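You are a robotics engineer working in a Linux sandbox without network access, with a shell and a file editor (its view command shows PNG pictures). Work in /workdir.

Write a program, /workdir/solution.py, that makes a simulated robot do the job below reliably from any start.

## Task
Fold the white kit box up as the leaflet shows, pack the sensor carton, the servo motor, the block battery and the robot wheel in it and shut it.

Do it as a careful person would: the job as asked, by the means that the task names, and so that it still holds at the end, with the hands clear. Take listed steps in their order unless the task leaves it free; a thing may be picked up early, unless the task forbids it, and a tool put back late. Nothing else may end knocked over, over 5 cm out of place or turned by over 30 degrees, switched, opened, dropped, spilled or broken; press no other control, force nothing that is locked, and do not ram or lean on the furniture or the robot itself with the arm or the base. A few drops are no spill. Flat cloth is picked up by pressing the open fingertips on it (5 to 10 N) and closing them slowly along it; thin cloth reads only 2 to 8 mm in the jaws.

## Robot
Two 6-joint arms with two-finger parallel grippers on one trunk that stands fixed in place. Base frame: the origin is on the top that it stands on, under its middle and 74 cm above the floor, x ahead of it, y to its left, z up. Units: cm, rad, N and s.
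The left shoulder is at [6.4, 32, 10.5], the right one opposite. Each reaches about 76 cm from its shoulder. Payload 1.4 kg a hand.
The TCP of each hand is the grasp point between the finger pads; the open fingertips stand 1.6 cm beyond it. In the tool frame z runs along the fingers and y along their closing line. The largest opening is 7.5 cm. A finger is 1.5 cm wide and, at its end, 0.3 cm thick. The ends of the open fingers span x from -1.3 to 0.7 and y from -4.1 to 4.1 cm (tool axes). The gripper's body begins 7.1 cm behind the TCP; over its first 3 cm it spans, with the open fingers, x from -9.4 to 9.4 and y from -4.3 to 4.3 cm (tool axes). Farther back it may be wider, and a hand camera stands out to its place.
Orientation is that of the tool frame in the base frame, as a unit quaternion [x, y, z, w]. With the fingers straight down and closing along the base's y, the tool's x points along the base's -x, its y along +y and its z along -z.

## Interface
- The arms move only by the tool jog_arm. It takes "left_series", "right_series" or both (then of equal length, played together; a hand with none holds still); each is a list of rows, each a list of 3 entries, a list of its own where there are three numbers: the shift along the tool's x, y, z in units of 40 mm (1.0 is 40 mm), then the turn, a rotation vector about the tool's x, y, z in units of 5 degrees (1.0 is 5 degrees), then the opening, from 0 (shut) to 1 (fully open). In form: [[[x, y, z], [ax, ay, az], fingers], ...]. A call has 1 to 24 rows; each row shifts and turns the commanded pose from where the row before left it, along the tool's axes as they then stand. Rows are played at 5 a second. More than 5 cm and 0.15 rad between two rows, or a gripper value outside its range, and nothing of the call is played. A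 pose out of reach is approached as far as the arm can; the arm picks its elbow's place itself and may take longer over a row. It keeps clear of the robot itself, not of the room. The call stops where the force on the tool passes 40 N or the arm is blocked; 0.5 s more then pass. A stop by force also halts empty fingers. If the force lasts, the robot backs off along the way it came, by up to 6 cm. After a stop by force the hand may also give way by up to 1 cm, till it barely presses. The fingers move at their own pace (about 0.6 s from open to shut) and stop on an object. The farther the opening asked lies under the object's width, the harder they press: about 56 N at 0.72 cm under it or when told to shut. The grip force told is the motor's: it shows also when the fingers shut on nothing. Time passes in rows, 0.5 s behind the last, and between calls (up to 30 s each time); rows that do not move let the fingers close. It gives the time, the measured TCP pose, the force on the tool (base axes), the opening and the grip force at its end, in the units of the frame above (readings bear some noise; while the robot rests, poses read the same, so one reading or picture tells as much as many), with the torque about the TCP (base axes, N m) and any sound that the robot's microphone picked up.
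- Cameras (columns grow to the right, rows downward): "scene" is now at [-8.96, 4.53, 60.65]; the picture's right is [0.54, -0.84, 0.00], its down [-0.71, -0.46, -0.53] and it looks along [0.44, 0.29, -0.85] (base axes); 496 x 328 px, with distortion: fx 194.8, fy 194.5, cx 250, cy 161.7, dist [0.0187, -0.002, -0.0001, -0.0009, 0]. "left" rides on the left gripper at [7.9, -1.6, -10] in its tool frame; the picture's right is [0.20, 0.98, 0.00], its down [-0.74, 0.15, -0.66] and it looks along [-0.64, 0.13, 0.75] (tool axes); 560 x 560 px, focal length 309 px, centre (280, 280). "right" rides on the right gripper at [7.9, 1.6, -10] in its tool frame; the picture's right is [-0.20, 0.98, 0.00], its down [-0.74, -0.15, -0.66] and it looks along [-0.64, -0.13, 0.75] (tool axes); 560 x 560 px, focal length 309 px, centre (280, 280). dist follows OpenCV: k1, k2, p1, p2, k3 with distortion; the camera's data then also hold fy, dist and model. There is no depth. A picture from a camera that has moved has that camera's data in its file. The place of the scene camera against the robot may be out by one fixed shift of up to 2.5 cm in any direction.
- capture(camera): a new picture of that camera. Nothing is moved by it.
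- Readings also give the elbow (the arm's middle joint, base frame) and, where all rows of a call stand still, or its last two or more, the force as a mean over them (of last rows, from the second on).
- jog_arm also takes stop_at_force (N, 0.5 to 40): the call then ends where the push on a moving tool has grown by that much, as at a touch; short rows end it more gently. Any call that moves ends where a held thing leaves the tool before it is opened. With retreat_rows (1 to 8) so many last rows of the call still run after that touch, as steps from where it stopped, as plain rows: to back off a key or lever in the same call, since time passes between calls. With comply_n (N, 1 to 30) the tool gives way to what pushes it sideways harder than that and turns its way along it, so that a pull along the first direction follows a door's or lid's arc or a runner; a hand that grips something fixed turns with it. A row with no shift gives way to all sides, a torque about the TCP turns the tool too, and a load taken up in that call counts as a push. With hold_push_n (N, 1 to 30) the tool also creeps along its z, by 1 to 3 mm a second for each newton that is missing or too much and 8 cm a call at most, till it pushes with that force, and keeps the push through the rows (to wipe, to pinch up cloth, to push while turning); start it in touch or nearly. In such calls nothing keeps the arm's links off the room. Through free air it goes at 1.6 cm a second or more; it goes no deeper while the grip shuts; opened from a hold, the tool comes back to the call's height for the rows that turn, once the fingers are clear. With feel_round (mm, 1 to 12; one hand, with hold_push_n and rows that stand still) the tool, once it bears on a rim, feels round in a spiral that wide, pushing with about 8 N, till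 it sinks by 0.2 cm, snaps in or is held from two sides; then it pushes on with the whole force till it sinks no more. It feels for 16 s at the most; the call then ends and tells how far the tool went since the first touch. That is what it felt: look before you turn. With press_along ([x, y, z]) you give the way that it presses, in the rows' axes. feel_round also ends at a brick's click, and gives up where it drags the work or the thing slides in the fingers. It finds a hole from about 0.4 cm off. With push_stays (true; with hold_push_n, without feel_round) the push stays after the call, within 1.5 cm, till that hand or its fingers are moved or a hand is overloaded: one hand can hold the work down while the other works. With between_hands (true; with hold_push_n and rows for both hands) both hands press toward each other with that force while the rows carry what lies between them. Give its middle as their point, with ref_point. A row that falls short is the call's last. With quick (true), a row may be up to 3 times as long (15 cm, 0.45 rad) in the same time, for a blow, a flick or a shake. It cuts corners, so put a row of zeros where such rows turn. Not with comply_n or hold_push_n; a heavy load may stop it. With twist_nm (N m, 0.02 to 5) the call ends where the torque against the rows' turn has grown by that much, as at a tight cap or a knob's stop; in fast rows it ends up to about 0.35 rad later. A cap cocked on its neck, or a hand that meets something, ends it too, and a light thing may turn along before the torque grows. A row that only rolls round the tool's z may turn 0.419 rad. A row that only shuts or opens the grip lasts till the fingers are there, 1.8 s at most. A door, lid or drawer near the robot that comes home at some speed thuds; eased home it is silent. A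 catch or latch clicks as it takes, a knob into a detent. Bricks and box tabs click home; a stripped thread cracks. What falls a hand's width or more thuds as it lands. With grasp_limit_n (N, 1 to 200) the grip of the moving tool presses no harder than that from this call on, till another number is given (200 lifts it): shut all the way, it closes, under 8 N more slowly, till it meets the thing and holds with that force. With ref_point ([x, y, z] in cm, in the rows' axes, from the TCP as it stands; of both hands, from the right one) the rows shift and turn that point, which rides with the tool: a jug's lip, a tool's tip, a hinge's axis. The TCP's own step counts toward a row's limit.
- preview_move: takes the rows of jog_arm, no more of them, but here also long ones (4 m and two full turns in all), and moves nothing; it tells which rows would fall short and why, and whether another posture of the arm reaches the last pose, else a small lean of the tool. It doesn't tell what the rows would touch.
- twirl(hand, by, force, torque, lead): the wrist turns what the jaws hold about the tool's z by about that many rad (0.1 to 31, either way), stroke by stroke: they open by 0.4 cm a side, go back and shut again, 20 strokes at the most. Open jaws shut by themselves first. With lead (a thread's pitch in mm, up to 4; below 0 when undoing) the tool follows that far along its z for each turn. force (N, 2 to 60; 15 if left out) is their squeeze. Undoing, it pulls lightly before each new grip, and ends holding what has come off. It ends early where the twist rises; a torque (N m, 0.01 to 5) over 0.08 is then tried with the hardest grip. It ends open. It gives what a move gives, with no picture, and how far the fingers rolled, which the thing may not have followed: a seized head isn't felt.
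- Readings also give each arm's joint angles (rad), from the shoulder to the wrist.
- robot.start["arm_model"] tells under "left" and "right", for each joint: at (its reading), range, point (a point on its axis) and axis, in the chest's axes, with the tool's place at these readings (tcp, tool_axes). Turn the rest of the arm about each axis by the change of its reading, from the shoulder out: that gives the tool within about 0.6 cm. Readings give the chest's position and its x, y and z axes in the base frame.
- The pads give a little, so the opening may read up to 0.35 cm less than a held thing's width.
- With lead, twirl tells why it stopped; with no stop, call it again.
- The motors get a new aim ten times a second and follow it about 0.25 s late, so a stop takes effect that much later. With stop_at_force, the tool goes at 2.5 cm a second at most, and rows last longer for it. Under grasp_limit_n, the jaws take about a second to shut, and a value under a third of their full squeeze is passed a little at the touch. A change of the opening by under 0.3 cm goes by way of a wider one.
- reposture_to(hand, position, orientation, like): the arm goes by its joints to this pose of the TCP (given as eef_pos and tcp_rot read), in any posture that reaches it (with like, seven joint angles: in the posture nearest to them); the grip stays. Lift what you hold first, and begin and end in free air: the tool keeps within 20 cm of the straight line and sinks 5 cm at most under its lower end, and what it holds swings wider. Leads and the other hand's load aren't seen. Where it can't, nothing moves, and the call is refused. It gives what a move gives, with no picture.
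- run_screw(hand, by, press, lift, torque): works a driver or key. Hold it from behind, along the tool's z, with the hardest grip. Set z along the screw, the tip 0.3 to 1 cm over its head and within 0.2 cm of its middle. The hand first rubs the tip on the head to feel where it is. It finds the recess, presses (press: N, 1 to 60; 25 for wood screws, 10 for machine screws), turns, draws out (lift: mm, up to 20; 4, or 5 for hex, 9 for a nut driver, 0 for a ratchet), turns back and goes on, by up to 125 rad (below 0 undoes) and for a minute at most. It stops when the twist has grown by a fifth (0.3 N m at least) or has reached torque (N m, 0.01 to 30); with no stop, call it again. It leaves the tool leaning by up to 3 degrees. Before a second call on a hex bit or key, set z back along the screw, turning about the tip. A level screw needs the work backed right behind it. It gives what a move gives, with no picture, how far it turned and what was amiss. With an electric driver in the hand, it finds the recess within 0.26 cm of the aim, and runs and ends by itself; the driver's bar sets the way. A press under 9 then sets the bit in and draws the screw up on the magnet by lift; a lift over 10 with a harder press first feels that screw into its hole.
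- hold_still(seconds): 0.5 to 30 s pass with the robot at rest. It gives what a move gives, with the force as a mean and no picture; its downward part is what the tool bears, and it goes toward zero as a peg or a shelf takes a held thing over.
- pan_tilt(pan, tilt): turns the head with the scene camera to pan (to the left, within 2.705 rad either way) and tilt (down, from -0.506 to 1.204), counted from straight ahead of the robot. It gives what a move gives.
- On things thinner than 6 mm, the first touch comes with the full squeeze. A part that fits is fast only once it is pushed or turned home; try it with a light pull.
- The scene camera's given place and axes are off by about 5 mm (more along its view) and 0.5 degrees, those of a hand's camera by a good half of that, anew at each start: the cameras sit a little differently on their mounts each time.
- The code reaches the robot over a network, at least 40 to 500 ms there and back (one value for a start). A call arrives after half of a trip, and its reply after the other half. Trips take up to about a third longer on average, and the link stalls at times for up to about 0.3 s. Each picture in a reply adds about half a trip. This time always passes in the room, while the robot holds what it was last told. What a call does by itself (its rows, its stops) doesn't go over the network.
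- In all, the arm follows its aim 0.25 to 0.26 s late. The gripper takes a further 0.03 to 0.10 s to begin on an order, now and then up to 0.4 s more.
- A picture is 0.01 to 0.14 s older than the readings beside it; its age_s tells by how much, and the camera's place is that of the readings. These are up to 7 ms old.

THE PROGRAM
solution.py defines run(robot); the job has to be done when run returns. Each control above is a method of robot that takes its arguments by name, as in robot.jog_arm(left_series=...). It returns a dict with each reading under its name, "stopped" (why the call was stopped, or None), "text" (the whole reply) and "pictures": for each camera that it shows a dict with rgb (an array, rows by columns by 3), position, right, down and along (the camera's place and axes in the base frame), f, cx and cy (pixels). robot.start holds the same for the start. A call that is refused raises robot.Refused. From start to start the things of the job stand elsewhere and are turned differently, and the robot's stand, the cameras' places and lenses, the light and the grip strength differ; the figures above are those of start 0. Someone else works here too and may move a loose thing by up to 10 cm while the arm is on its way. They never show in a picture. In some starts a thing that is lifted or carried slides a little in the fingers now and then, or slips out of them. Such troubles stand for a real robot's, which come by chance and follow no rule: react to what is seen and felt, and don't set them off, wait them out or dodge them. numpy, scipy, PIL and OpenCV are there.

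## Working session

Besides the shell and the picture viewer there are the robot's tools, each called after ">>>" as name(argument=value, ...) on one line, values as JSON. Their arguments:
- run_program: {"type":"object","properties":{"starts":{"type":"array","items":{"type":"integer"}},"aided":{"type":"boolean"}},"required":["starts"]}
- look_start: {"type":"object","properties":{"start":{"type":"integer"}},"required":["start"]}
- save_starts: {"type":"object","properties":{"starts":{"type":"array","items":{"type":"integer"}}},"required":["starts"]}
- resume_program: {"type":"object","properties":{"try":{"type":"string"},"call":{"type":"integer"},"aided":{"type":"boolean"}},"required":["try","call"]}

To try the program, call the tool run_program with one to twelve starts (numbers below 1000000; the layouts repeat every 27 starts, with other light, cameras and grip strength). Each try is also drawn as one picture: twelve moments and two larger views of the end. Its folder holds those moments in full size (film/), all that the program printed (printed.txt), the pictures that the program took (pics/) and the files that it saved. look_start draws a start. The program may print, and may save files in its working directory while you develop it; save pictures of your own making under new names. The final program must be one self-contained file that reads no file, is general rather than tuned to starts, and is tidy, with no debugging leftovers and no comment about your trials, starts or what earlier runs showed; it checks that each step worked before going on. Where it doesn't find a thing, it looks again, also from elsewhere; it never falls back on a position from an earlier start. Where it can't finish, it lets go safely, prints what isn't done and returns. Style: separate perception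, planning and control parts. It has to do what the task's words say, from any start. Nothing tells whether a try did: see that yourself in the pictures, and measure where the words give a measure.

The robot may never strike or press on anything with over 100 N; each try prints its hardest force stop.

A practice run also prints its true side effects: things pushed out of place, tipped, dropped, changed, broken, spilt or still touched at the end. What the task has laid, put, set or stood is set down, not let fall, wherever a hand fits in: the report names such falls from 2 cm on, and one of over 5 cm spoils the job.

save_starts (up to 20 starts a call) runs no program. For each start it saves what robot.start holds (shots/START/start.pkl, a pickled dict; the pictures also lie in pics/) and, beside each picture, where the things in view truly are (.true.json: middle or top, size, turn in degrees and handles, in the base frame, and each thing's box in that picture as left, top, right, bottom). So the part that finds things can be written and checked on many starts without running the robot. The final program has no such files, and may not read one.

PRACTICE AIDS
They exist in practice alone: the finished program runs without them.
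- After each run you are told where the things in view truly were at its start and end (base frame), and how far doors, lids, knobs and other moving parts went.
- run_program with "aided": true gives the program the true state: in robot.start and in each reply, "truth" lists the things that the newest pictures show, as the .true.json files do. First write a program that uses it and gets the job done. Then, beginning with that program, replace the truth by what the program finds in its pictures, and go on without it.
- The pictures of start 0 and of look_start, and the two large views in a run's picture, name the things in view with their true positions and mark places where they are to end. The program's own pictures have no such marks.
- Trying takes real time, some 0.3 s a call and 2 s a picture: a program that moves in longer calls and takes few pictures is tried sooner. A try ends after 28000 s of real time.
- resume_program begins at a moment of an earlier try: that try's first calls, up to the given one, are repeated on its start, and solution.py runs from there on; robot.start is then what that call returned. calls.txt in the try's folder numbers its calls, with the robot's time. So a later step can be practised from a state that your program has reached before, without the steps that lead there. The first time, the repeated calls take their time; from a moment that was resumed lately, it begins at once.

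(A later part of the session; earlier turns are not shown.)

```bash
cd /workdir; cat tools/lib.py; cat tools/dry.py
```

```text
import os; os.environ["OMP_NUM_THREADS"]=os.environ["OPENBLAS_NUM_THREADS"]="1"
import glob,pickle
_src=''.join(open(f).read() for f in sorted(glob.glob('/workdir/src/[a-e]_*.py'))+['/workdir/dev/harness.py']); open('/tmp/libsrc.py','w').write(_src)
exec(compile(_src,'/tmp/libsrc.py','exec'))
def load(run):
    d=glob.glob('/workdir/runs/%s'%run)[0]; return [x for f in sorted(glob.glob(d+'/log*.pkl')) for x in pickle.load(open(f,'rb'))],pickle.load(open(d+'/states.pkl','rb'))
def estimate_at(states,call):
    E=Estimate(); c=[l for l in states['looks'] if l[0]>=call] or states['looks'][-1:]; vars(E).update(pickle.loads(c[0][2])); return E
def show(log,states,calls):
    for i in calls:
        n,k,r=log[i]
        if 'time' not in r: print(i,n,k); continue
        E=estimate_at(states,i); o=''
        for h in HANDS:
            if h+'_series' not in k and n=='jog_arm' and not r['stopped']: continue
            q=inverse(h,np.array(r[h+'_eef_pos']),Rotation.from_quat(r[h+'_tcp_rot']).as_matrix())[0]; p,R=E.true_pose(h,q)
            o+=' %s n%d tip%s F%s w%.2f g%.0f'%(h[0],len(k.get(h+'_series',[])),((p+R@fingertip(0,0)-E.origin)@E.heading).round(2),(np.array(r[h+'_ft_force'])@E.heading).round(0),r[h+'_gripper_width'],r[h+'_gripper_force'])
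        print(i,n[:3],'t%.1f'%r['time'],o,r.get('heard') or '',(r['stopped'] or '')[:200])

def picture(log,i):
    p=dict(list(log[i][2]['pictures'].values())[0])
    if isinstance(p['rgb'],bytes): p['rgb']=cv2.imdecode(np.frombuffer(p['rgb'],np.uint8),1)[...,::-1].copy()
    return p
def captures(log):
    t=0; out=[]
    for i,(n,k,r) in enumerate(log):
        t=r.get('time',t)
        if n=='capture': out.append((t,i,k['camera']))
    return out

class Fake:
    def __init__(s,run,call=10**6):
        s.log,s.S=load(run); s.E=s.estimate=estimate_at(s.S,call); s.room=Room(s.E); s.room.table_edges,s.room.walls,solids,s.tray=s.S['room']
        for k,faces in solids.items(): s.room.solids[k]=Solid.__new__(Solid); s.room.solids[k].faces=faces
        s.planner=Planner(s.E,s.room); s.angles=s.E.angles
def ang(A): return ' '.join('%s%.0f'%(SHORT[k],a) for k,a in A.items() if abs(a)>1)
def call_at(log,t): return next(i for i,x in enumerate(log) if x[2].get('time',0)>=t)
# the whole plan with ideal outcomes and no physics: finds planning dead ends
import sys; sys.path.insert(0,'/workdir/tools')
from lib import *
import traceback
ROOMS=pickle.load(open('/workdir/tools/rooms.pkl','rb'))
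class FakeArms(Arms):
    forced=None
    def joints(s,h): return s.goal[h] if hasattr(s,'goal') else Arms.joints(s,h)
    def width(s,h): return s.forced if s.forced else s.opening[h] if hasattr(s,'opening') else 7.5
    def play(s,aims,grip_limit=None):
        for h,p in aims.items(): s.aim[h],s.opening[h]=p[-1]
    def settle(s,*a): pass
    def wait(s,t): pass
    def anchor(s,h): pass
class Dry(Job):
    def __init__(s,layout,seed):
        s.R=R=ROOMS[layout]; robot=type('R',(),dict(start=dict(R['start'],time=0)))(); Job.__init__(s,robot); s.arms=FakeArms(robot,s.estimate); s.out=[]; s.rng=np.random.default_rng(seed); s.t0=time.process_time()
        s.estimate.x[:36]=np.r_[Estimate.ARM_SPREAD,Estimate.ARM_SPREAD]*s.rng.normal(size=36); s.estimate.covariance*=.02
    def scan_room(s):
        R=s.R; s.room.furnish(R['edges'],R['kinds']); s.estimate.place_box(R['box'],.1,.01); s.place_tray(R['tray']); L=R['leaflet']; s.room.solids['leaflet']=Solid(L+unit(L-L.mean(0)))
    def calibrate(s,h): pass
    def check_tray(s,v): pass
    def views_of(s,*a): pass
    def look(s,h):
        s.estimate.angle_spread={k:v and .7 for k,v in s.estimate.angle_spread.items()}; return True
    def steer(s,h,stops): s.follow(h,stops); return stops[-1]
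    def lean_on(s,*a): pass
    def roll_front(s,task):
        s.arms.forced=.8
        try: Job.roll_front(s,task)
        finally: s.arms.forced=None
    def latch_front(s,h,p,t):
        r=Job.latch_front(s,h,p,t); s.arms.clicks+=2; return r
    def hand_view(s,h): return None
    def see_part(s,v,n):
        if n in s.packed: return s.on_table(PARTS[n][1]),s.estimate.x[38]+np.pi/2
        c,y=s.R['parts'].get(n,(s.R['tray'],0)); return np.array([*c[:2],.4]),np.radians(y)
    def overlook(s,*a): Job.overlook(s,*a); return True
    def take(s,h,p,o):
        s.arms.forced=p.across(o[0])-.1
        try: return Job.take(s,h,p,o)
        finally: s.arms.forced=None
    def note(s,tag,hand=None):
        if tag.startswith('=='): w=tag.split(); s.out.append(w[1][:5]+':'+''.join(x.strip("(',)")[:2] for x in w[2:]))
        elif tag=='ready' and s.choice: s.out[-1]+='[%.1f]'%s.choice[0]
        elif tag.startswith('goal'): s.out.append('\n   >'+' '.join(tag[5:].replace('. ',' ').split()))
        elif tag.startswith('BLOCK'): s.out.append('\n   !!'+tag[8:])
        if time.process_time()-s.t0>700: raise Failed('cpu')
def one(a):
    d=Dry(*a)
    try: d.carry_out()
    except Exception: d.out.append(traceback.format_exc(limit=-3))
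    print('L%d/%d cpu %.0f moves %d: %s'%(*a,time.process_time()-d.t0,sum(o.startswith('\n   >') for o in d.out),' '.join(d.out)),flush=True)
if __name__=='__main__':
    import multiprocessing as mp
    seed=int(sys.argv[2]); mp.Pool(int(sys.argv[1])).map(one,[(int(l),seed) for l in sys.argv[3:]] or [(l,seed) for l in sorted(ROOMS)],1)
```

```bash
cd /workdir; cat > /tmp/x1.py <<'E'
A0={'right side':82,'left side':82,'right front ear':89,'left front ear':89,'right back ear':88,'left back ear':88,'inner wall':12,'wall top':1}
def L(a,b,c): return {**A0,'front wall':a,'wall top':b,'inner wall':c}
SIM=dict(catch=False,angles=A0,mu_f=.45,mu_c=.42,err=.004)
def main(d):
    t=FrontRoll(d.angles,'front wall'); P=d.planner
    w=P.ways(t); print(len(w),[x[:3] for x in w[:5]])
    for h in HANDS:
      for b in (1,-1):
        l=FrontLatch(d.angles,h,b,0); w=P.ways(l); print(h,b,[(round(x[0],2),x[2]) for x in w]); H=P.holds(OTHER[h],l); print(len(H[0]),H[0][:3])
    p,a,pt,c=hold_options('wall top'); print(p.shape,a.shape,pt.shape,pt[:8],TIP_Z)
E
python3 mim/go.py /tmp/x1.py "seed=1,box=(22,-14,180),angles=L(50,2,16)" 2>&1 | tail -30
```

```text
--- {'seed': 1, 'box': (22, -14, 180), 'angles': {'right side': 82, 'left side': 82, 'right front ear': 89, 'left front ear': 89, 'right back ear': 88, 'left back ear': 88, 'inner wall': 16, 'wall top': 2, 'front wall': 50}} None
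33 [(1.5, 'left', (-1, 0, 28, 0)), (1.2, 'left', (-1, 0, 22, 0)), (1.191358024691358, 'left', (-1, 0, 28, 15)), (1.0, 'left', (-1, -2, 28, 0)), (1.0, 'left', (-1, 2, 28, 0))]
left 1 [(1.5, (1, 0, 0)), (1.31, (1, 0, 15)), (np.float64(0.47), (1, 0, -15)), (np.float64(-0.11), (1, 0, 28))]
34 [1.08 1.02 1.02]
left -1 [(1.5, (-1, 0, 0)), (1.31, (-1, 0, 15)), (1.31, (-1, 0, -15)), (1.12, (-1, 0, 30)), (1.0, (-1, 0, 40))]
34 [1.08 1.02 1.02]
right 1 [(1.31, (1, 0, 15)), (0.9, (1, 0, 28))]
12 [0.74 0.71 0.35]
right -1 [(1.5, (-1, 0, 0)), (1.31, (-1, 0, 15)), (1.31, (-1, 0, -15)), (1.12, (-1, 0, 30)), (1.0, (-1, 0, 40)), (0.9, (-1, 0, -28))]
12 [0.74 0.71 0.35]
(252, 3) (252, 3, 3) (252, 3) [[-2.03  0.    0.17]
 [-2.03  0.    0.17]
 [-2.03  0.    0.17]
 [-1.58  0.    0.59]
 [-1.58  0.    0.59]
 [-1.58  0.    0.59]
 [-1.35  0.    0.81]
 [-1.35  0.    0.81]] 1.6
```

```bash
cd /workdir; cat > /tmp/x1.py <<'E'
A0={'right side':82,'left side':82,'right front ear':89,'left front ear':89,'right back ear':88,'left back ear':88,'inner wall':12,'wall top':1}
def L(a,b,c): return {**A0,'front wall':a,'wall top':b,'inner wall':c}
SIM=dict(catch=False,angles=A0,mu_f=.45,mu_c=.42,err=.004)
def main(d):
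    P=d.planner
    p,a,pt,c=hold_options('wall top'); new=pt.copy()
    for name,val in (('new',new),('old',[-1.2,0,.95])):
      pt[:]=val
      for h in HANDS:
        l=FrontLatch(d.angles,h,-1,0); H=P.holds(OTHER[h],l); print(name,h,len(H[0]),H[0][:3],P.choose(l)[0])
        for i in range(min(len(H[0]),12)): print('   ',H[0][i].round(2),H[1][i],H[2][i][:,2],H[3][i])
E
python3 mim/go.py /tmp/x1.py "seed=1,box=(22,-14,180),angles=L(50,2,16)" 2>&1 | tail -60; sed -n 1,130p src/c_plan.py
```

```text
--- {'seed': 1, 'box': (22, -14, 180), 'angles': {'right side': 82, 'left side': 82, 'right front ear': 89, 'left front ear': 89, 'right back ear': 88, 'left back ear': 88, 'inner wall': 16, 'wall top': 2, 'front wall': 50}} None
new left 34 [1.08 1.02 1.02] -inf
    1.08 [6.11 3.5  5.19] [ 0.64  0.3  -0.71] [-1.35  0.    0.81]
    1.02 [6.11 3.5  5.19] [ 0.5   0.5  -0.71] [-1.58  0.    0.59]
    1.02 [ 6.11 -3.5   5.19] [-0.44 -0.44 -0.78] [-1.58  0.    0.59]
    0.99 [6.11 5.   5.19] [ 0.5   0.5  -0.71] [-1.58  0.    0.59]
    0.99 [ 6.11 -5.    5.19] [-0.44 -0.44 -0.78] [-1.58  0.    0.59]
    0.87 [6.11 5.   5.19] [ 0.64  0.3  -0.71] [-1.35  0.    0.81]
    0.81 [ 6.11 -3.5   5.19] [-0.31 -0.55 -0.78] [-2.03  0.    0.17]
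    0.8 [ 6.11 -3.5   5.19] [-0.43 -0.56 -0.7 ] [-1.35  0.    0.81]
    0.8 [6.11 3.5  5.19] [ 0.51  0.57 -0.64] [-1.35  0.    0.81]
    0.78 [6.11 5.   5.19] [ 0.35  0.61 -0.71] [-2.03  0.    0.17]
    0.77 [6.11 5.   5.19] [ 0.51  0.57 -0.64] [-1.35  0.    0.81]
    0.77 [ 6.11 -5.    5.19] [-0.43 -0.56 -0.7 ] [-1.35  0.    0.81]
new right 12 [0.74 0.71 0.35] 0.15634672604545063
    0.74 [6.11 3.5  5.19] [-0.31  0.55 -0.78] [-2.03  0.    0.17]
    0.71 [6.11 5.   5.19] [-0.31  0.55 -0.78] [-2.03  0.    0.17]
    0.35 [6.11 3.5  5.19] [-0.44  0.44 -0.78] [-1.58  0.    0.59]
    0.29 [6.11 6.2  5.19] [-0.21  0.68 -0.7 ] [-1.58  0.    0.59]
    0.28 [6.11 5.   5.19] [-0.21  0.68 -0.7 ] [-1.58  0.    0.59]
    0.28 [6.11 5.   5.19] [-0.44  0.44 -0.78] [-1.58  0.    0.59]
    0.19 [6.11 6.2  5.19] [-0.44  0.44 -0.78] [-1.58  0.    0.59]
    0.1 [ 6.11 -3.5   5.19] [-0.44  0.44 -0.78] [-1.58  0.    0.59]
    -0.06 [ 6.11 -5.    5.19] [-0.44  0.44 -0.78] [-1.58  0.    0.59]
    -0.21 [6.11 6.2  5.19] [-0.31  0.55 -0.78] [-2.03  0.    0.17]
    -0.21 [6.11 3.5  5.19] [-0.21  0.68 -0.7 ] [-1.58  0.    0.59]
    -0.22 [ 6.11 -6.2   5.19] [-0.44  0.44 -0.78] [-1.58  0.    0.59]
old left 34 [1.16 1.02 0.99] 0.013393317236706892
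    1.16 [6.11 3.5  5.19] [ 0.64  0.3  -0.71] [-1.2   0.    0.95]
    1.02 [ 6.11 -3.5   5.19] [-0.44 -0.44 -0.78] [-1.2   0.    0.95]
    0.99 [6.11 5.   5.19] [ 0.5   0.5  -0.71] [-1.2   0.    0.95]
    0.99 [ 6.11 -5.    5.19] [-0.44 -0.44 -0.78] [-1.2   0.    0.95]
    0.96 [6.11 6.2  5.19] [ 0.5   0.5  -0.71] [-1.2   0.    0.95]
    0.94 [6.11 3.5  5.19] [ 0.5   0.5  -0.71] [-1.2   0.    0.95]
    0.88 [ 6.11 -6.2   5.19] [-0.44 -0.44 -0.78] [-1.2   0.    0.95]
    0.81 [6.11 5.   5.19] [ 0.64  0.3  -0.71] [-1.2   0.    0.95]
    0.81 [ 6.11 -3.5   5.19] [-0.31 -0.55 -0.78] [-1.2   0.    0.95]
    0.8 [ 6.11 -3.5   5.19] [-0.43 -0.56 -0.7 ] [-1.2   0.    0.95]
    0.8 [6.11 3.5  5.19] [ 0.51  0.57 -0.64] [-1.2   0.    0.95]
    0.78 [6.11 5.   5.19] [ 0.35  0.61 -0.71] [-1.2   0.    0.95]
old right 15 [0.81 0.78 0.54] 0.3283917653894324
    0.81 [6.11 3.5  5.19] [-0.31  0.55 -0.78] [-1.2   0.    0.95]
    0.78 [6.11 5.   5.19] [-0.31  0.55 -0.78] [-1.2   0.    0.95]
    0.54 [6.11 6.2  5.19] [-0.31  0.55 -0.78] [-1.2   0.    0.95]
    0.47 [6.11 3.5  5.19] [-0.44  0.44 -0.78] [-1.2   0.    0.95]
    0.45 [6.11 6.2  5.19] [-0.21  0.68 -0.7 ] [-1.2   0.    0.95]
    0.41 [6.11 5.   5.19] [-0.44  0.44 -0.78] [-1.2   0.    0.95]
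    0.33 [6.11 6.2  5.19] [-0.44  0.44 -0.78] [-1.2   0.    0.95]
    0.18 [ 6.11 -3.5   5.19] [-0.44  0.44 -0.78] [-1.2   0.    0.95]
    0.16 [6.11 5.   5.19] [-0.21  0.68 -0.7 ] [-1.2   0.    0.95]
    0.01 [ 6.11 -5.    5.19] [-0.44  0.44 -0.78] [-1.2   0.    0.95]
    -0.15 [ 6.11 -6.2   5.19] [-0.44  0.44 -0.78] [-1.2   0.    0.95]
    -0.33 [6.11 3.5  5.19] [-0.21  0.68 -0.7 ] [-1.2   0.    0.95]


# ======================================================================================================
# Planning
# ======================================================================================================

class Stop:
    """One stop of a hand's path: a point of the tool, its place, the tool's axes and the opening.

    With a force, the arm is aimed so far beyond the place that the point presses with that force.
    """

    def __init__(self, place, axes, opening, point=None, force=(0, 0, 0)):
        self.place, self.axes, self.opening = np.array(place, float), axes, opening
        self.point = fingertip(0, 0) if point is None else point
        self.force = np.array(force, float)

    @property
    def tcp(self):
        return self.place - self.axes @ self.point

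    def but(self, **changes):
        return Stop(**{**vars(self), **changes})

    def shifted(self, by):
        return self.but(place=self.place + by)

    def backed(self, by):
        return self.but(place=self.place - by * self.axes[:, 2], force=np.zeros(3))

    def seen_from(self, origin, heading):
        return self.but(place=origin + heading @ self.place, axes=heading @ self.axes, force=heading @ self.force)


def between(a, b, step=1.0, twist=0.1):
    """Stops along the straight way from a to b, without a."""
    start, w = a.tcp + a.axes @ b.point, to_rotvec(b.axes @ a.axes.T)
    n = int(np.ceil(max(np.linalg.norm(b.place - start) / step, np.linalg.norm(w) / twist,
                        abs(b.opening - a.opening) / 2.5, np.linalg.norm(b.force - a.force) / 5, 1)))
    return [Stop(start + t * (b.place - start), from_rotvec(t * w) @ a.axes, a.opening + t * (b.opening - a.opening),
                 b.point, a.force + t * (b.force - a.force)) for t in np.arange(1, n + 1) / n]


def through(stops, step=1.0, twist=0.1):
    return [stop for a, b in zip(stops, stops[1:]) for stop in between(a, b, step, twist)]


def columns(stops):
    return [np.array([getattr(stop, key) for stop in stops]) for key in ('tcp', 'axes', 'force', 'opening')]


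# Balls that fill a finger (from its inner face), the hand and its camera: x, y, z, radius.
FINGER_BALLS = np.array([(0.1, 0.1, 1.1, 0.5), (0, 0.2, -0.7, 0.6), (-1.8, 0.2, -0.8, 0.6),
                         (-0.2, 0.5, -2.8, 0.9), (-2.4, 0.5, -2.8, 0.9), (-4.6, 0.5, -3.1, 0.9)] +
                        [(x, 1.3, -5.7, 1.5) for x in (-8.1, -5.6, -3.1, -0.6)])
HAND_BALLS = np.array([(x, y, -8.4, 2.0) for x in (-7.5, -4.4, -1.2) for y in (-2.8, 2.8)] +
                      [(-4.4, 0, -11.6, 3.8), (-4.4, 0, -16.6, 3.8), (0.5, 0, -12, 2), (4.2, 0.8, -12, 1.8), (8.3, 1.6, -10.7, 2.4)])
TIP_BALLS, BLADE_BALLS = 6, 12
MAST_RADIUS, FOOT_RADIUS, FOOT_PLATE = 4.5, 7.5, np.array([4, 10.5, 2])


def arm_balls(hand, q, opening):
    """Centres and radii of balls that fill an arm; the fingertips come first."""
    points, axes, p, R = arm_chain(hand, q)
    fingers = np.repeat(FINGER_BALLS, 2, 0)
    balls = np.vstack([fingers, HAND_BALLS * [1, -SIDE[hand], 1, 1]])
    local = np.broadcast_to(balls[:, :3], (*np.shape(opening), len(balls), 3)).copy()
    local[..., :len(fingers), 1] = (fingers[:, 1] + np.asarray(opening)[..., None] / 2) * np.resize([1, -1], len(fingers))
    links = [points[4] + 7.2 * SIDE[hand] * axes[4], (points[3] + points[4]) / 2]
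    links += [points[3] + t * (points[2] - points[3]) for t in np.linspace(0, 1, 6)]
    links += [points[2] + t * (points[1] - points[2]) for t in np.linspace(0.2, 1, 5)]
    centres = np.concatenate([p[..., None, :] + local @ np.swapaxes(R, -1, -2), np.stack(links, -2)], -2)
    return centres, np.r_[balls[:, 3], 3.8, 4.4, 4.4, [3.8] * 4, 6.2, [3.8] * 5]


PARKED_BALLS = {hand: arm_balls(hand, PARKED, FULL_OPENING) for hand in HANDS}
ARMS_APART = 1.3


def occupied(centres, radii):
    """All balls that count toward the other arm, given those at an arm's stops and those at its aims."""
    (true, aimed), fingers = centres, 2 * len(FINGER_BALLS)
    return np.vstack([*true, *aimed[:, fingers:]]), np.r_[np.tile(radii, len(true)), np.tile(radii[fingers:] - 0.7, len(aimed))]


class Solid:
    """A convex body, given by its faces."""

    def __init__(self, corners):
        self.faces = np.unique(ConvexHull(corners).equations.round(4), axis=0)

    def distance(self, points):
        return functools.reduce(np.maximum, (points @ face[:3] + face[3] for face in self.faces))


def raised_panels(states, names=tuple(PANELS)):
    """The panels that stand off the table in any of these states of the box, each with its placement."""
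    found = {}
    for angles in states:
        for name in names:
            R, t = placement(name, angles)
            corners = PANELS[name].outline @ R[:, :2].T + t
            if corners[:, 2].max() > 0.35:
                found[name, corners.round(1).tobytes()] = PANELS[name], R, t, corners.min(0), corners.max(0)
    return list(found.values())


def card_clearance(centres, radii, panels, enough=3.0):
    """The least room between these panels and each set of balls in the box frame."""
    points, sizes = centres.reshape(-1, 3), np.broadcast_to(radii, centres.shape[:-1]).ravel()
    gaps = np.full(len(points), enough)
    low = np.flatnonzero(points[:, 2] - sizes < max([high[2] for *_, high in panels], default=0) + enough)
    points, sizes = points[low], sizes[low]
    for panel, R, t, lowest, highest in panels:
        near = np.flatnonzero(np.maximum(lowest - points, points - highest).max(1) < sizes + enough)
        local = (points[near] - t) @ R
        beside = (local[:, :2] @ panel.normals.T - (panel.outline * panel.normals).sum(1)).max(1, initial=0)
        gaps[low[near]] = np.minimum(gaps[low[near]], np.hypot(beside, local[:, 2] - CARD / 2) - CARD / 2 - sizes[near])
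    return gaps.reshape(centres.shape[:-1]).min(-1, initial=enough)


def body_clearance(hand, centres, radii):
    """Room toward the mast, the arm's own upper arm and the feet of both arms."""
    own = len(radii) - 11
    hand_balls, upper_arm = (centres[..., :own, :], radii[:own]), (centres[..., -4:, :], np.array([4, 4.5, 5.5, 7]))
    feet = [np.hypot(np.linalg.norm(centres[..., :own, :2] - shoulder(arm)[:2], axis=-1), np.maximum(centres[..., :own, 2] - top, 0)) - size
            for arm, top, size in ((hand, 8, FOOT_RADIUS - 1.5), (OTHER[hand], 12, FOOT_RADIUS))]
    feet += [np.linalg.norm(np.maximum(abs(centres[..., :own, :] - shoulder(hand) * [1, 1, 0]) - FOOT_PLATE, 0), axis=-1) - 0.5]
    return np.min([(np.linalg.norm(centres[..., :2], axis=-1) - MAST_RADIUS - np.minimum(radii, 4.4)).min(-1),
                   mutual_clearance(hand_balls, upper_arm), (np.min(feet, 0) - radii[:own]).min(-1)], 0)
```

```bash
cd /workdir; cat > /tmp/x1.py <<'E'
A0={'right side':82,'left side':82,'right front ear':89,'left front ear':89,'right back ear':88,'left back ear':88,'inner wall':12,'wall top':1}
def L(a,b,c): return {**A0,'front wall':a,'wall top':b,'inner wall':c}
SIM=dict(catch=False,angles=A0,mu_f=.45,mu_c=.42,err=.004)
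def main(d):
    P=d.planner
    for h in HANDS:
      for b in (1,-1):
       for v in (-3,0,3):
        l=FrontLatch(d.angles,h,b,v); value,places,axes,points,hover,(held,sizes)=P.holds(OTHER[h],l); n=len(sizes)//2
        if not len(value): continue
        for worth,hand,option,(centres,radii) in P.ways(l):
            swept=centres[:,BLADE_BALLS:-1].reshape(-1,3),np.tile(radii[BLADE_BALLS:-1],len(centres))
            g1=mutual_clearance((held[:,:n],sizes[:n]),swept); g2=mutual_clearance((held[:,n:],sizes[n:]),swept); g3=mutual_clearance(arm_balls(OTHER[h],hover,0.),(centres[0],radii)).min(0)
            i=np.min([g1,g2,g3*1.5+1.3],0).argmax()
            if min(g1[i],g2[i])>-0.5: print(h,option,'%.1f'%worth,'hold v%.1f val %.1f true %.1f aim %.1f hover %.1f'%(places[i,1],value[i],g1[i],g2[i],g3[i]),axes[i][:,2])
E
python3 mim/go.py /tmp/x1.py "seed=1,box=(22,-14,180),angles=L(50,2,16)" "seed=1,box=(20,14,-9),angles=L(50,2,16)" 2>&1 | cut -c1-110| tail -80; grep -h -B1 -A3 " top " runs/054_*/out.txt | cut -c1-220 | head -60
```

```text
--- {'seed': 1, 'box': (22, -14, 180), 'angles': {'right side': 82, 'left side': 82, 'right front ear': 89, 'l
left (1, 3, 15) 0.7 hold v3.5 val 1.0 true -0.3 aim -0.3 hover -1.6 [ 0.5   0.5  -0.71]
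left (-1, -3, 15) 1.3 hold v6.2 val 0.0 true -0.3 aim -0.5 hover -2.7 [ 0.71  0.29 -0.64]
left (-1, -3, -15) 0.5 hold v3.5 val 0.4 true 0.6 aim 2.6 hover -0.9 [ 0.71  0.29 -0.64]
left (-1, 0, -15) 1.3 hold v6.2 val 0.0 true -0.1 aim 2.5 hover -1.0 [ 0.71  0.29 -0.64]
left (-1, 3, 40) 1.0 hold v3.5 val 0.8 true 0.4 aim 1.0 hover -2.0 [ 0.51  0.57 -0.64]
left (-1, 3, -28) -0.0 hold v6.2 val 0.0 true -0.1 aim 2.4 hover -0.7 [ 0.71  0.29 -0.64]
right (1, -3, 15) 0.4 hold v-5.0 val -0.1 true -0.3 aim 0.5 hover -0.3 [-0.44  0.44 -0.78]
right (1, 0, 15) 1.3 hold v-6.2 val -0.2 true -0.3 aim 3.3 hover 1.9 [-0.44  0.44 -0.78]
right (1, 0, 28) 0.9 hold v-6.2 val -0.2 true 1.6 aim 4.9 hover 3.7 [-0.44  0.44 -0.78]
right (1, 3, 15) 1.3 hold v-6.2 val -0.2 true 1.7 aim 4.2 hover 3.7 [-0.44  0.44 -0.78]
right (1, 3, 0) 1.2 hold v-6.2 val -0.2 true 1.1 aim 1.5 hover 0.5 [-0.44  0.44 -0.78]
right (-1, -3, 30) 1.1 hold v-6.2 val -0.2 true -0.2 aim -0.3 hover -1.6 [-0.44  0.44 -0.78]
right (-1, -3, 40) 1.0 hold v-6.2 val -0.2 true 1.1 aim 0.7 hover -0.0 [-0.44  0.44 -0.78]
right (-1, 0, 30) 1.1 hold v-6.2 val -0.2 true 1.8 aim 1.2 hover 0.8 [-0.44  0.44 -0.78]
right (-1, 0, 40) 1.0 hold v-6.2 val -0.2 true 3.6 aim 2.6 hover 2.8 [-0.44  0.44 -0.78]
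right (-1, 3, 15) 1.3 hold v-6.2 val -0.2 true 1.9 aim 0.4 hover 1.0 [-0.44  0.44 -0.78]
right (-1, 3, 30) 1.1 hold v-6.2 val -0.2 true 4.5 aim 3.1 hover 3.7 [-0.44  0.44 -0.78]
right (-1, 3, 40) 0.4 hold v-6.2 val -0.2 true 6.4 aim 4.9 hover 5.5 [-0.44  0.44 -0.78]
--- {'seed': 1, 'box': (20, 14, -9), 'angles': {'right side': 82, 'left side': 82, 'right front ear': 89, 'lef
left (1, -3, -15) 1.3 hold v6.2 val -0.0 true 1.9 aim -0.3 hover 0.4 [-0.31 -0.55 -0.78]
left (1, -3, -30) 1.1 hold v6.2 val -0.0 true 4.6 aim 2.4 hover 3.2 [-0.31 -0.55 -0.78]
left (1, -3, -40) 0.1 hold v6.2 val -0.0 true 6.4 aim 4.1 hover 4.9 [-0.31 -0.55 -0.78]
left (1, 0, -30) 1.1 hold v6.2 val -0.0 true 1.8 aim 0.5 hover 0.7 [-0.31 -0.55 -0.78]
left (1, 0, -40) 1.0 hold v6.2 val -0.0 true 3.7 aim 1.8 hover 2.3 [-0.31 -0.55 -0.78]
left (1, 3, -40) 1.0 hold v6.2 val -0.0 true 1.1 aim -0.0 hover -0.4 [-0.31 -0.55 -0.78]
left (-1, -3, 0) 0.7 hold v6.2 val -0.0 true 0.9 aim 0.9 hover 0.0 [-0.31 -0.55 -0.78]
right (1, 0, 28) 0.9 hold v-6.2 val 0.0 true 1.1 aim 2.7 hover -1.0 [ 0.71 -0.29 -0.64]
right (1, 3, 15) 1.3 hold v-3.5 val 0.4 true 0.1 aim 2.3 hover -0.9 [ 0.71 -0.29 -0.64]
right (1, 3, 28) 0.5 hold v-6.2 val 0.0 true 2.2 aim 3.0 hover 0.5 [ 0.71 -0.29 -0.64]
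```

```bash
cd /workdir; cat dev/harness.py; cat tools/o.sh; grep -n "FINGER_SECTIONS =\|FINGER_FRONT\b.*=\|^def fingertip" -A2 src/a_geometry.py; grep -H "top" runs/05[04]_*/out.txt | cut -c1-200 | head -50
```

```text
# ---------------------------------------------------------------- development harness
import pickle, time
np.set_printoptions(precision=2, suppress=True, linewidth=170)
RESUME = None
SHORT = {'bottom': 'b', 'front wall': 'FW', 'wall top': 'WT', 'inner wall': 'IW', 'back wall': 'BW', 'lid': 'LID', 'flap': 'FL'}
TRUE = {'front wall': 'front wall', 'wall top': 'wall top', 'inner wall': 'inner wall', 'back wall': 'back wall', 'lid': 'lid', 'flap': 'lid flap'}
for s_, n_ in ((1, 'right'), (-1, 'left')):
    for k_, t_, a_ in (('side', 'side', 'S'), ('front ear', 'front ear', 'fe'), ('back ear', 'back ear', 'be'), ('wing', 'lid wing', 'W')):
        TRUE[k_, s_] = n_ + ' ' + t_; SHORT[k_, s_] = a_ + '+-'[s_ < 0]

class Rec:
    def __init__(self, robot):
        self.r = robot; self.start = robot.start; self.Refused = robot.Refused; self.log = [('start', {}, self.small(robot.start, ''))]; self.states = {}
    def small(self, out, n):
        pics = {c: {**p, 'rgb': cv2.imencode('.jpg', np.asarray(p['rgb'])[..., ::-1], [1, 90, cv2.IMWRITE_JPEG_SAMPLING_FACTOR, cv2.IMWRITE_JPEG_SAMPLING_FACTOR_444])[1].tobytes()} for c, p in out.get('pictures', {}).items() if n == 'capture'}
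        return {**out, 'pictures': pics, 'text': out.get('text', '') if out.get('stopped') else ''}
    def __getattr__(self, n):
        def f(**k):
            try: out = getattr(self.r, n)(**k)
            except self.Refused as e: print('  ! refused', n, str(e)[:90]); raise
            self.log.append((n, k, self.small(out, n)))
            if out.get('stopped'): print('  ! call', len(self.log) - 1, n, out['stopped'][11:75], [out[h + '_ft_force'] for h in HANDS])
            for key in out:
                if 'out of reach' in key or 'heard' in key: print('  !', key, out[key])
            return out
        return f

class Dev(Job):
    CHEAT = False; MOST_TIME = 2500; CONTACTS = 0; VIEW = (20, 25, (0, 0, 3), 44); SHOW = ()
    def __init__(self, robot, sim=None):
        Job.__init__(self, robot); self.sim = sim; self.E = self.estimate; self.mem = {}; self.ims = []; self.shown = {}; self.seen = {}; self.choice = None
        if RESUME:
            st = pickle.loads(bytes.fromhex(RESUME)); vars(self.E).update(st['E']); vars(self.arms).update(st['arms']); self.mem = st['mem']
            self.holding = {h: Stop(**v) for h, v in st.get('holding', {}).items()}
            self.room.table_edges, self.room.walls, solids, self.tray = st['room']
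            for k, faces in solids.items(): self.room.solids[k] = Solid.__new__(Solid); self.room.solids[k].faces = faces
        if sim:
            self.arms.anchor = lambda hand: None
            self.room.walls = np.array([[0, -1, 55.]]); self.room.table_edges = np.array([[-1, 0, 47.]]); self.look('left'); self.tray = np.array([30., 70, 0]); self.check_tray = self.views_of = lambda *a: None
    def mark(self, name):
        if self.sim: return
        self.robot.states[name] = (len(self.robot.log) - 1, pickle.dumps(dict(E={k: v for k, v in vars(self.E).items() if k != 'last_fit'}, mem=self.mem,
            holding={h: vars(s) for h, s in self.holding.items()}, arms={k: v for k, v in vars(self.arms).items() if k not in ('robot', 'estimate', 'reading', 'carrying')})))
    def things(self): return {t['name'].replace('white kit box ', ''): t for t in self.robot.log[-1][2].get('truth', [])}
    def true_angles(self):
        if self.sim: A = self.sim.angles(); return {k: A[v] for k, v in TRUE.items()}
        T = self.things(); self.seen.update({k: T[v]['now'] for k, v in TRUE.items() if v in T}); return self.seen
    def look(self, hand):
        if self.sim:
            o, B = self.sim.true_box(); self.E.place_box([*o[:2], np.arctan2(B[1, 0], B[0, 0])], .1, .01); self.E.angles.update(self.true_angles())
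            self.E.angle_spread = {k: 0.7 for k in HINGES}; return True
        before = {k: v for k, v in vars(self.E).items() if k != 'last_fit'}; before = pickle.dumps(before)
        ok = Job.look(self, hand); f = self.E.last_fit; T = self.true_angles(); self.fresh = {k for k, v in TRUE.items() if v in self.things()}
        self.robot.states.setdefault('looks', []).append((len(self.robot.log) - 1, hand, before, dict(T)))
        off = ' '.join('%s%.0f~%.0f(%.0f)' % (SHORT[k], self.angles[k], self.E.angle_spread[k], a) for k, a in T.items() if k in self.fresh and abs(a - self.angles[k]) > 3.5)
        if off or not ok: print('  look', hand[0], ok, f and '%.0f %.2f' % (f.weight, f.support), off)
        if self.CHEAT: self.E.angles.update(T)
        return ok
    STEP = 0
    def follow(self, hand, stops, grip_limit=None):
        if not self.STEP or len(stops) < 14 or grip_limit: return Job.follow(self, hand, stops, grip_limit)
        for i in range(0, len(stops), self.STEP): Job.follow(self, hand, stops[i:i + self.STEP]); self.note('step', hand)
    def tip(self, hand, finger=0):
        p, R = self.arms.pose(hand); return (p + R @ fingertip(finger, self.arms.width(hand)) - self.E.origin) @ self.E.heading
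    def note(self, tag, hand=None):
        if tag == 'holds' and self.tip(hand)[2] < 1 and not isinstance(self.task, LidShut): return
        if tag.startswith('steer') and int(tag.split()[1].split('/')[0])%4: return
        out = '%-7s t%.0f ' % (tag, self.arms.reading['time'])
        if tag == 'ready' and self.choice:
            out += '[%.1f %s %s] ' % (self.choice[0], self.choice[1][0], ' '.join(str(np.round(o, 1)[:2] if isinstance(o, np.ndarray) else SHORT.get(o, o)) for o in self.choice[2]))
            for h, s in self.holding.items(): out += 'hold %s lean %.0f ' % (s.place[:2], np.degrees(np.arccos(-s.axes[2, 2])))
        elif hand:
            t = self.tip(hand); out += '%s F%s w%.2f ' % (t.round(1), (self.arms.push(hand, self.E.origin + self.E.heading @ t) @ self.E.heading).round(0), self.arms.width(hand))
        if tag in ('touch', 'lifted'): out += '%s %s g%.0f ' % (self.tip(hand, 1).round(1), self.tip(hand, -1).round(1), self.arms.reading[hand + '_gripper_force'])
        A = dict(self.true_angles()) or dict(self.angles); out += ' '.join('%s%.0f' % (SHORT[k] + '=', a) for k, a in A.items() if abs(a - self.shown.get(k, 0)) > 1.4)
        self.shown.update({k: a for k, a in A.items() if abs(a - self.shown.get(k, 0)) > 1.4})
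        if self.sim:
            o, B = self.sim.true_box(); m = (o - self.E.origin) @ self.E.heading; a = np.degrees(to_rotvec(B @ self.E.heading.T))
            if np.abs(m).max() > .15 or np.abs(a).max() > 1: out += ' box %s %s' % (m.round(1), a.round(0))
            if self.sim.hits: out += ' HITS %s' % self.sim.hits; self.sim.hits = {}
            if self.CONTACTS: out += ' | ' + ', '.join('%s/%s %.0f' % (a, b, f) for (a, b), f in self.sim.contacts().items() if f > self.CONTACTS and 'table' not in a + b and 'bottom' not in a + b).replace('right', 'r').replace('left', 'l').replace('finger', 'f')
            if tag in self.SHOW: self.ims.append(self.sim.render(*self.VIEW, label=tag))
        elif 'white kit box' in self.things():
            b = self.things()['white kit box']; b = (b['centre'], b['yaw'], b['tilt'])
            if b != self.shown.get('box'): out += ' box %s %s t%s' % b; self.shown['box'] = b
        if tag in ('slid', 'end'): out += ' est %s' % (self.E.x[36:] * [1, 1, 57.3]).round(1)
        print(out)

def run(robot):
    rec = Rec(robot)
    try: main(Dev(rec))
    finally:
        for i in range(0, len(rec.log), 400): pickle.dump(rec.log[i:i + 400], open('log%d.pkl' % (i // 400), 'wb'))
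        pickle.dump(rec.states, open('states.pkl', 'wb'))

def why(d, task, top=3):
    out = []; P = d.planner; panels = raised_panels([task.still])
    for cost, option, stops in task.paths:
        tcp, axes, opening, force = (np.array([getattr(s, k) for s in stops]) for k in ('tcp', 'axes', 'opening', 'force'))
        for hand in HANDS:
            q, m = P.reach(hand, tcp, axes, force); c, r = arm_balls(hand, q, opening); k = BLADE_BALLS
            g = [m, d.room.fixed_clearance(c[0, :, k:], r[k:]), body_clearance(hand, c, r).min(0), d.room.box_clearance(c[0, :, task.touching:], r[task.touching:], panels)]
            out.append((round(min(x.min() for x in g), 1), hand, option, [(round(float(x.min()), 1), int(x.argmin())) for x in g], len(stops), q[0, m.argmin()]))
    for o in sorted(out, key=lambda o: -o[0])[:top]: print(*o)

#!/bin/bash
# o.sh RUN START [from] [to] [grep -v pattern]
grep -vE "^steer|look . True|^touch|^gripped${5:+|$5}" runs/$1_start$2/out.txt | sed -E 's/ +/ /g; s/\. /  /g; s/ +/ /g; s/ t0$//; s/\[ /[/g; s/, 0\.[12]\]/]/; s/ w-?0\.0[0-9]//; s/, approached as far as the arm can//' | cut -c1-150 | awk -v a=${3:-0} -v b=${4:-99999} '{ if (match($0,/ t[0-9]+( |$)/)) { x=substr($0,RSTART+2,RLENGTH-2)+0; if (x>t) t=x } if (t>=a && t<=b) print }'
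149:def fingertip(finger, opening):
150-    """The end of a finger (+1 or -1; 0 for the point between them) in the tool frame."""
151-    return np.array([0.1, finger * opening / 2, TIP_Z])
--
155:FINGER_SECTIONS = ((1.6, -0.5, 0.22), (-1.45, -3.8, 0.62), (-3.3, -6.3, 1.45), (-4.4, -9.2, 1.9), (-7.1, -9.4, 2.7))
156:FINGER_FRONT = 0.7
157-
158-
runs/050_start108/out.txt:top     t593 [ 8.  -7.2  7.8] F[ 3.  2. -7.] w0.00 WT=58 IW=121 S+=89 S-=88 box [23.2, 9.8, 1.7] -9.0 t10
runs/050_start108/out.txt:top     t616 [ 7.6 -6.8  5.5] F[-2.  0.  1.] w0.00 fe+=90 fe-=90 box [23.6, 10.2, 0.4] -10.0 t1
runs/050_start108/out.txt:BLOCKED stopped in row 3 (left hand): the force on the tool passed its limit at 40 N (th t829 
runs/050_start109/out.txt:BLOCKED stopped in row 3 (right hand): the force on the tool passed its limit at 40 N (t t351 fe-=-41 box [22.2, -1.1, 0.2] 61.0 t0
runs/050_start109/out.txt:BLOCKED stopped in row 4 (left hand): the force on the tool passed its limit at 40 N (th t468 be-=-42 box [24.0, 0.2, 0.2] -78.0 t0
runs/050_start109/out.txt:BLOCKED stopped in row 6 (left hand): the force on the tool passed its limit at 40 N (th t491  box [24.1, 0.3, 0.2] -78.0 t0
runs/050_start109/out.txt:BLOCKED stopped in row 24 (right hand): the force on the tool passed its limit at 40 N ( t682 FW=72 WT=8 IW=104 S-=91 S+=84 be+=93 box [20.2, 17.5, 0.2] -10.0 t0
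runs/050_start111/out.txt:BLOCKED stopped in row 8 (right hand): the force on the tool passed its limit at 40 N (t t100  box [20.2, -14.8, 0.2] 72.0 t0
runs/050_start111/out.txt:top     t615 [ 6.7 -4.8  5.9] F[ 2.  0. -1.] w0.00 IW=122 WT=57 box [23.0, -17.8, 0.3] 179.0 t1
runs/050_start112/out.txt:top     t692 [4.6 6.3 5.6] F[-2. -1. -2.] w0.00 WT=45 IW=126 S-=88 S+=90 fe+=90 box [27.5, -18.1, 0.2] -149.0 t0
runs/050_start112/out.txt:top     t729 [4.6 6.3 5.6] F[-2. -1. -2.] w0.00  box [27.9, -18.6, 0.4] -150.0 t2
runs/050_start112/out.txt:top     t760 [4.6 6.3 5.6] F[-3. -1. -3.] w0.00  box [28.1, -18.8, 0.6] -149.0 t3
runs/050_start112/out.txt:top     t1056 [4.8 5.7 5.8] F[-0. -2. -2.] w0.00  box [32.7, -10.2, 0.4] -170.0 t1
runs/050_start113/out.txt:top     t716 [7.1 7.4 5.9] F[ 3.  1. -2.] w0.00 WT=57 IW=122 S+=88 S-=88 box [20.1, -14.5, 0.4] -162.0 t2
runs/050_start113/out.txt:BLOCKED stopped in row 5 (left hand): the held thing left the tool; the commanded pose i t1169 
runs/050_start115/out.txt:top     t719 [7.5 5.1 5.6] F[-1. -0.  1.] w0.00 WT=58 IW=121 box [26.1, 13.3, 0.3] -22.0 t1
runs/050_start119/out.txt:top     t646 [ 4.6 -5.2  5.6] F[-1.  1. -1.] w0.03 WT=57 IW=122 box [32.6, 7.7, 0.2] -30.0 t1
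runs/050_start119/out.txt:BLOCKED stopped in row 5 (right hand): the held thing left the tool; the commanded pose  t1076 
runs/050_start124/out.txt:top     t660 [ 7.6 -4.9  5.7] F[ 1.  0. -0.] w0.00 WT=57 IW=122 S-=88 box [27.0, -14.4, 0.3] -160.0 t2
runs/050_start124/out.txt:BLOCKED stopped in row 2 (right hand): the held thing left the tool; the commanded pose  t1257 
runs/050_start129/out.txt:top     t658 [4.9 2.5 5.4] F[ 0. -0.  0.] w0.04 WT=56 IW=122 box [31.3, -8.3, 0.3] -180.0 t1
runs/050_start129/out.txt:BLOCKED stopped in row 1 (right hand): the force on the tool passed its limit at 40 N (t t728  box [31.3, -8.5, 0.2] 179.0 t0
runs/050_start129/out.txt:BLOCKED stopped in row 2 (right hand): the arm was blocked (hand on something outside);  t916 
runs/050_start133/out.txt:top     t887 [4.8 5.1 5.9] F[-2. -2. -2.] w0.00 IW=122 WT=57 box [14.7, -10.0, 0.5] 100.0 t3
runs/054_start137/out.txt:top     t605 [ 6.5 -5.   5.6] F[ 3.  1. -2.] w0.00 IW=122 WT=57 box [24.8, -14.3, 0.2] 171.0 t1
runs/054_start137/out.txt:top     t630 [ 6.4 -4.7  5.7] F[ 3.  1. -1.] w0.00  box [24.6, -14.5, 0.2] 172.0 t0
runs/054_start137/out.txt:BLOCKED stopped in row 3 (right hand): the force on the tool passed its limit at 40 N (t t723  box [12.8, 13.7, 0.2] -137.0 t0
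runs/054_start137/out.txt:BLOCKED stopped in row 2 (right hand): the arm was blocked (hand on something outside);  t765 W+=19 box [13.1, 14.0, 0.2] -138.0 t0
runs/054_start141/out.txt:top     t662 [ 7.6 -4.9  6.3] F[ 1. -1. -3.] w0.00  box [24.5, -16.6, 0.8] -161.0 t1
runs/054_start143/out.txt:BLOCKED stopped in row 2 (left hand): the force on the tool passed its limit at 40 N (th t266 
runs/054_start143/out.txt:BLOCKED stopped in row 2 (left hand): the arm was blocked (hand on something outside); t t300 S+=16 box [28.4, -4.2, 0.2] 149.0 t0
runs/054_start143/out.txt:top     t826 [ 7.1 -7.4  5.8] F[ 2. -0. -2.] w0.00  box [23.7, 13.7, 0.4] -10.0 t1
runs/054_start143/out.txt:top     t851 [ 7.  -7.3  5.6] F[ 1. -0. -1.] w0.00  box [23.8, 14.1, 0.3] -9.0 t1
runs/054_start147/out.txt:BLOCKED stopped in row 2 (left hand): the force on the tool passed its limit at 40 N (th t615 FW=89 WT=29 IW=119 fe-=90 S+=88 fe+=90 S-=88 box [28.4, -19.6, 0.2] 159.0 t0
runs/054_start147/out.txt:top     t721 [3.5 6.8 5.3] F[ -1. -16. -11.] w0.00 WT=59 IW=121 BW=4 S+=88 box [20.4, -18.0, 2.9] -147.0 t19
runs/054_start147/out.txt:top     t758 [4.  6.6 5.2] F[ -1. -14.  -9.] w0.00 WT=59 IW=121 box [20.8, -18.4, 2.7] -149.0 t16
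runs/054_start147/out.txt:top     t796 [5.7 4.9 5.5] F[-2. -2. -3.] w0.00 WT=59 IW=121 BW=-1 box [19.0, -19.3, 2.1] -150.0 t11
runs/054_start147/out.txt:top     t919 [5.5 3.8 7.5] F[ -2.  -3. -10.] w0.00  box [19.1, -17.4, 2.0] -150.0 t11
runs/054_start147/out.txt:top     t952 [5.3 5.  5.4] F[-1. -3. -2.] w0.00 WT=46 S+=88 box [19.8, -17.7, 0.3] -150.0 t1
runs/054_start147/out.txt:top     t990 [5.3 5.  5.6] F[-0. -1. -2.] w0.00 WT=45 box [19.6, -17.5, 0.3] -151.0 t1
runs/054_start147/out.txt:top     t1086 [3.8 6.7 5.1] F[ -1. -15.  -9.] w0.00  box [21.8, -18.7, 2.5] -152.0 t16
runs/054_start147/out.txt:top     t1123 [4.3 6.5 4.9] F[ -1. -13.  -7.] w0.00 WT=59 IW=121 box [22.3, -19.2, 2.2] -154.0 t11
runs/054_start147/out.txt:top     t1157 [5.3 5.  5.4] F[-1. -3. -3.] w0.00 WT=48 S+=88 box [21.1, -19.3, 0.3] -154.0 t1
runs/054_start147/out.txt:top     t1278 [3.9 5.7 6.9] F[ -3. -17. -16.] w0.00 S+=88 S-=88 box [21.9, -16.8, 1.6] -146.0 t9
runs/054_start147/out.txt:top     t1310 [5.3 5.  5.5] F[-0. -1. -1.] w0.00  box [20.6, -17.5, 0.2] -151.0 t1
runs/054_start147/out.txt:top     t1345 [5.3 4.9 5.4] F[-0. -1. -0.] w0.00  box [20.5, -17.4, 0.2] -151.0 t0
runs/054_start147/out.txt:top     t1508 [4.4 5.1 7.2] F[ -3. -16. -17.] w0.00  box [23.0, -18.3, 1.3] -149.0 t7
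runs/054_start147/out.txt:top     t1543 [5.4 5.  5.6] F[-1. -4. -4.] w0.00  box [22.8, -18.9, 0.6] -153.0 t3
runs/054_start147/out.txt:top     t1580 [5.3 5.  5.4] F[-1. -3. -2.] w0.00 IW=127 box [22.8, -18.7, 0.2] -152.0 t0
runs/054_start148/out.txt:BLOCKED stopped in row 2 (right hand): the force on the tool passed its limit at 40 N (t t543 IW=16 box [21.1, 6.6, 0.2] -12.0 t0
```

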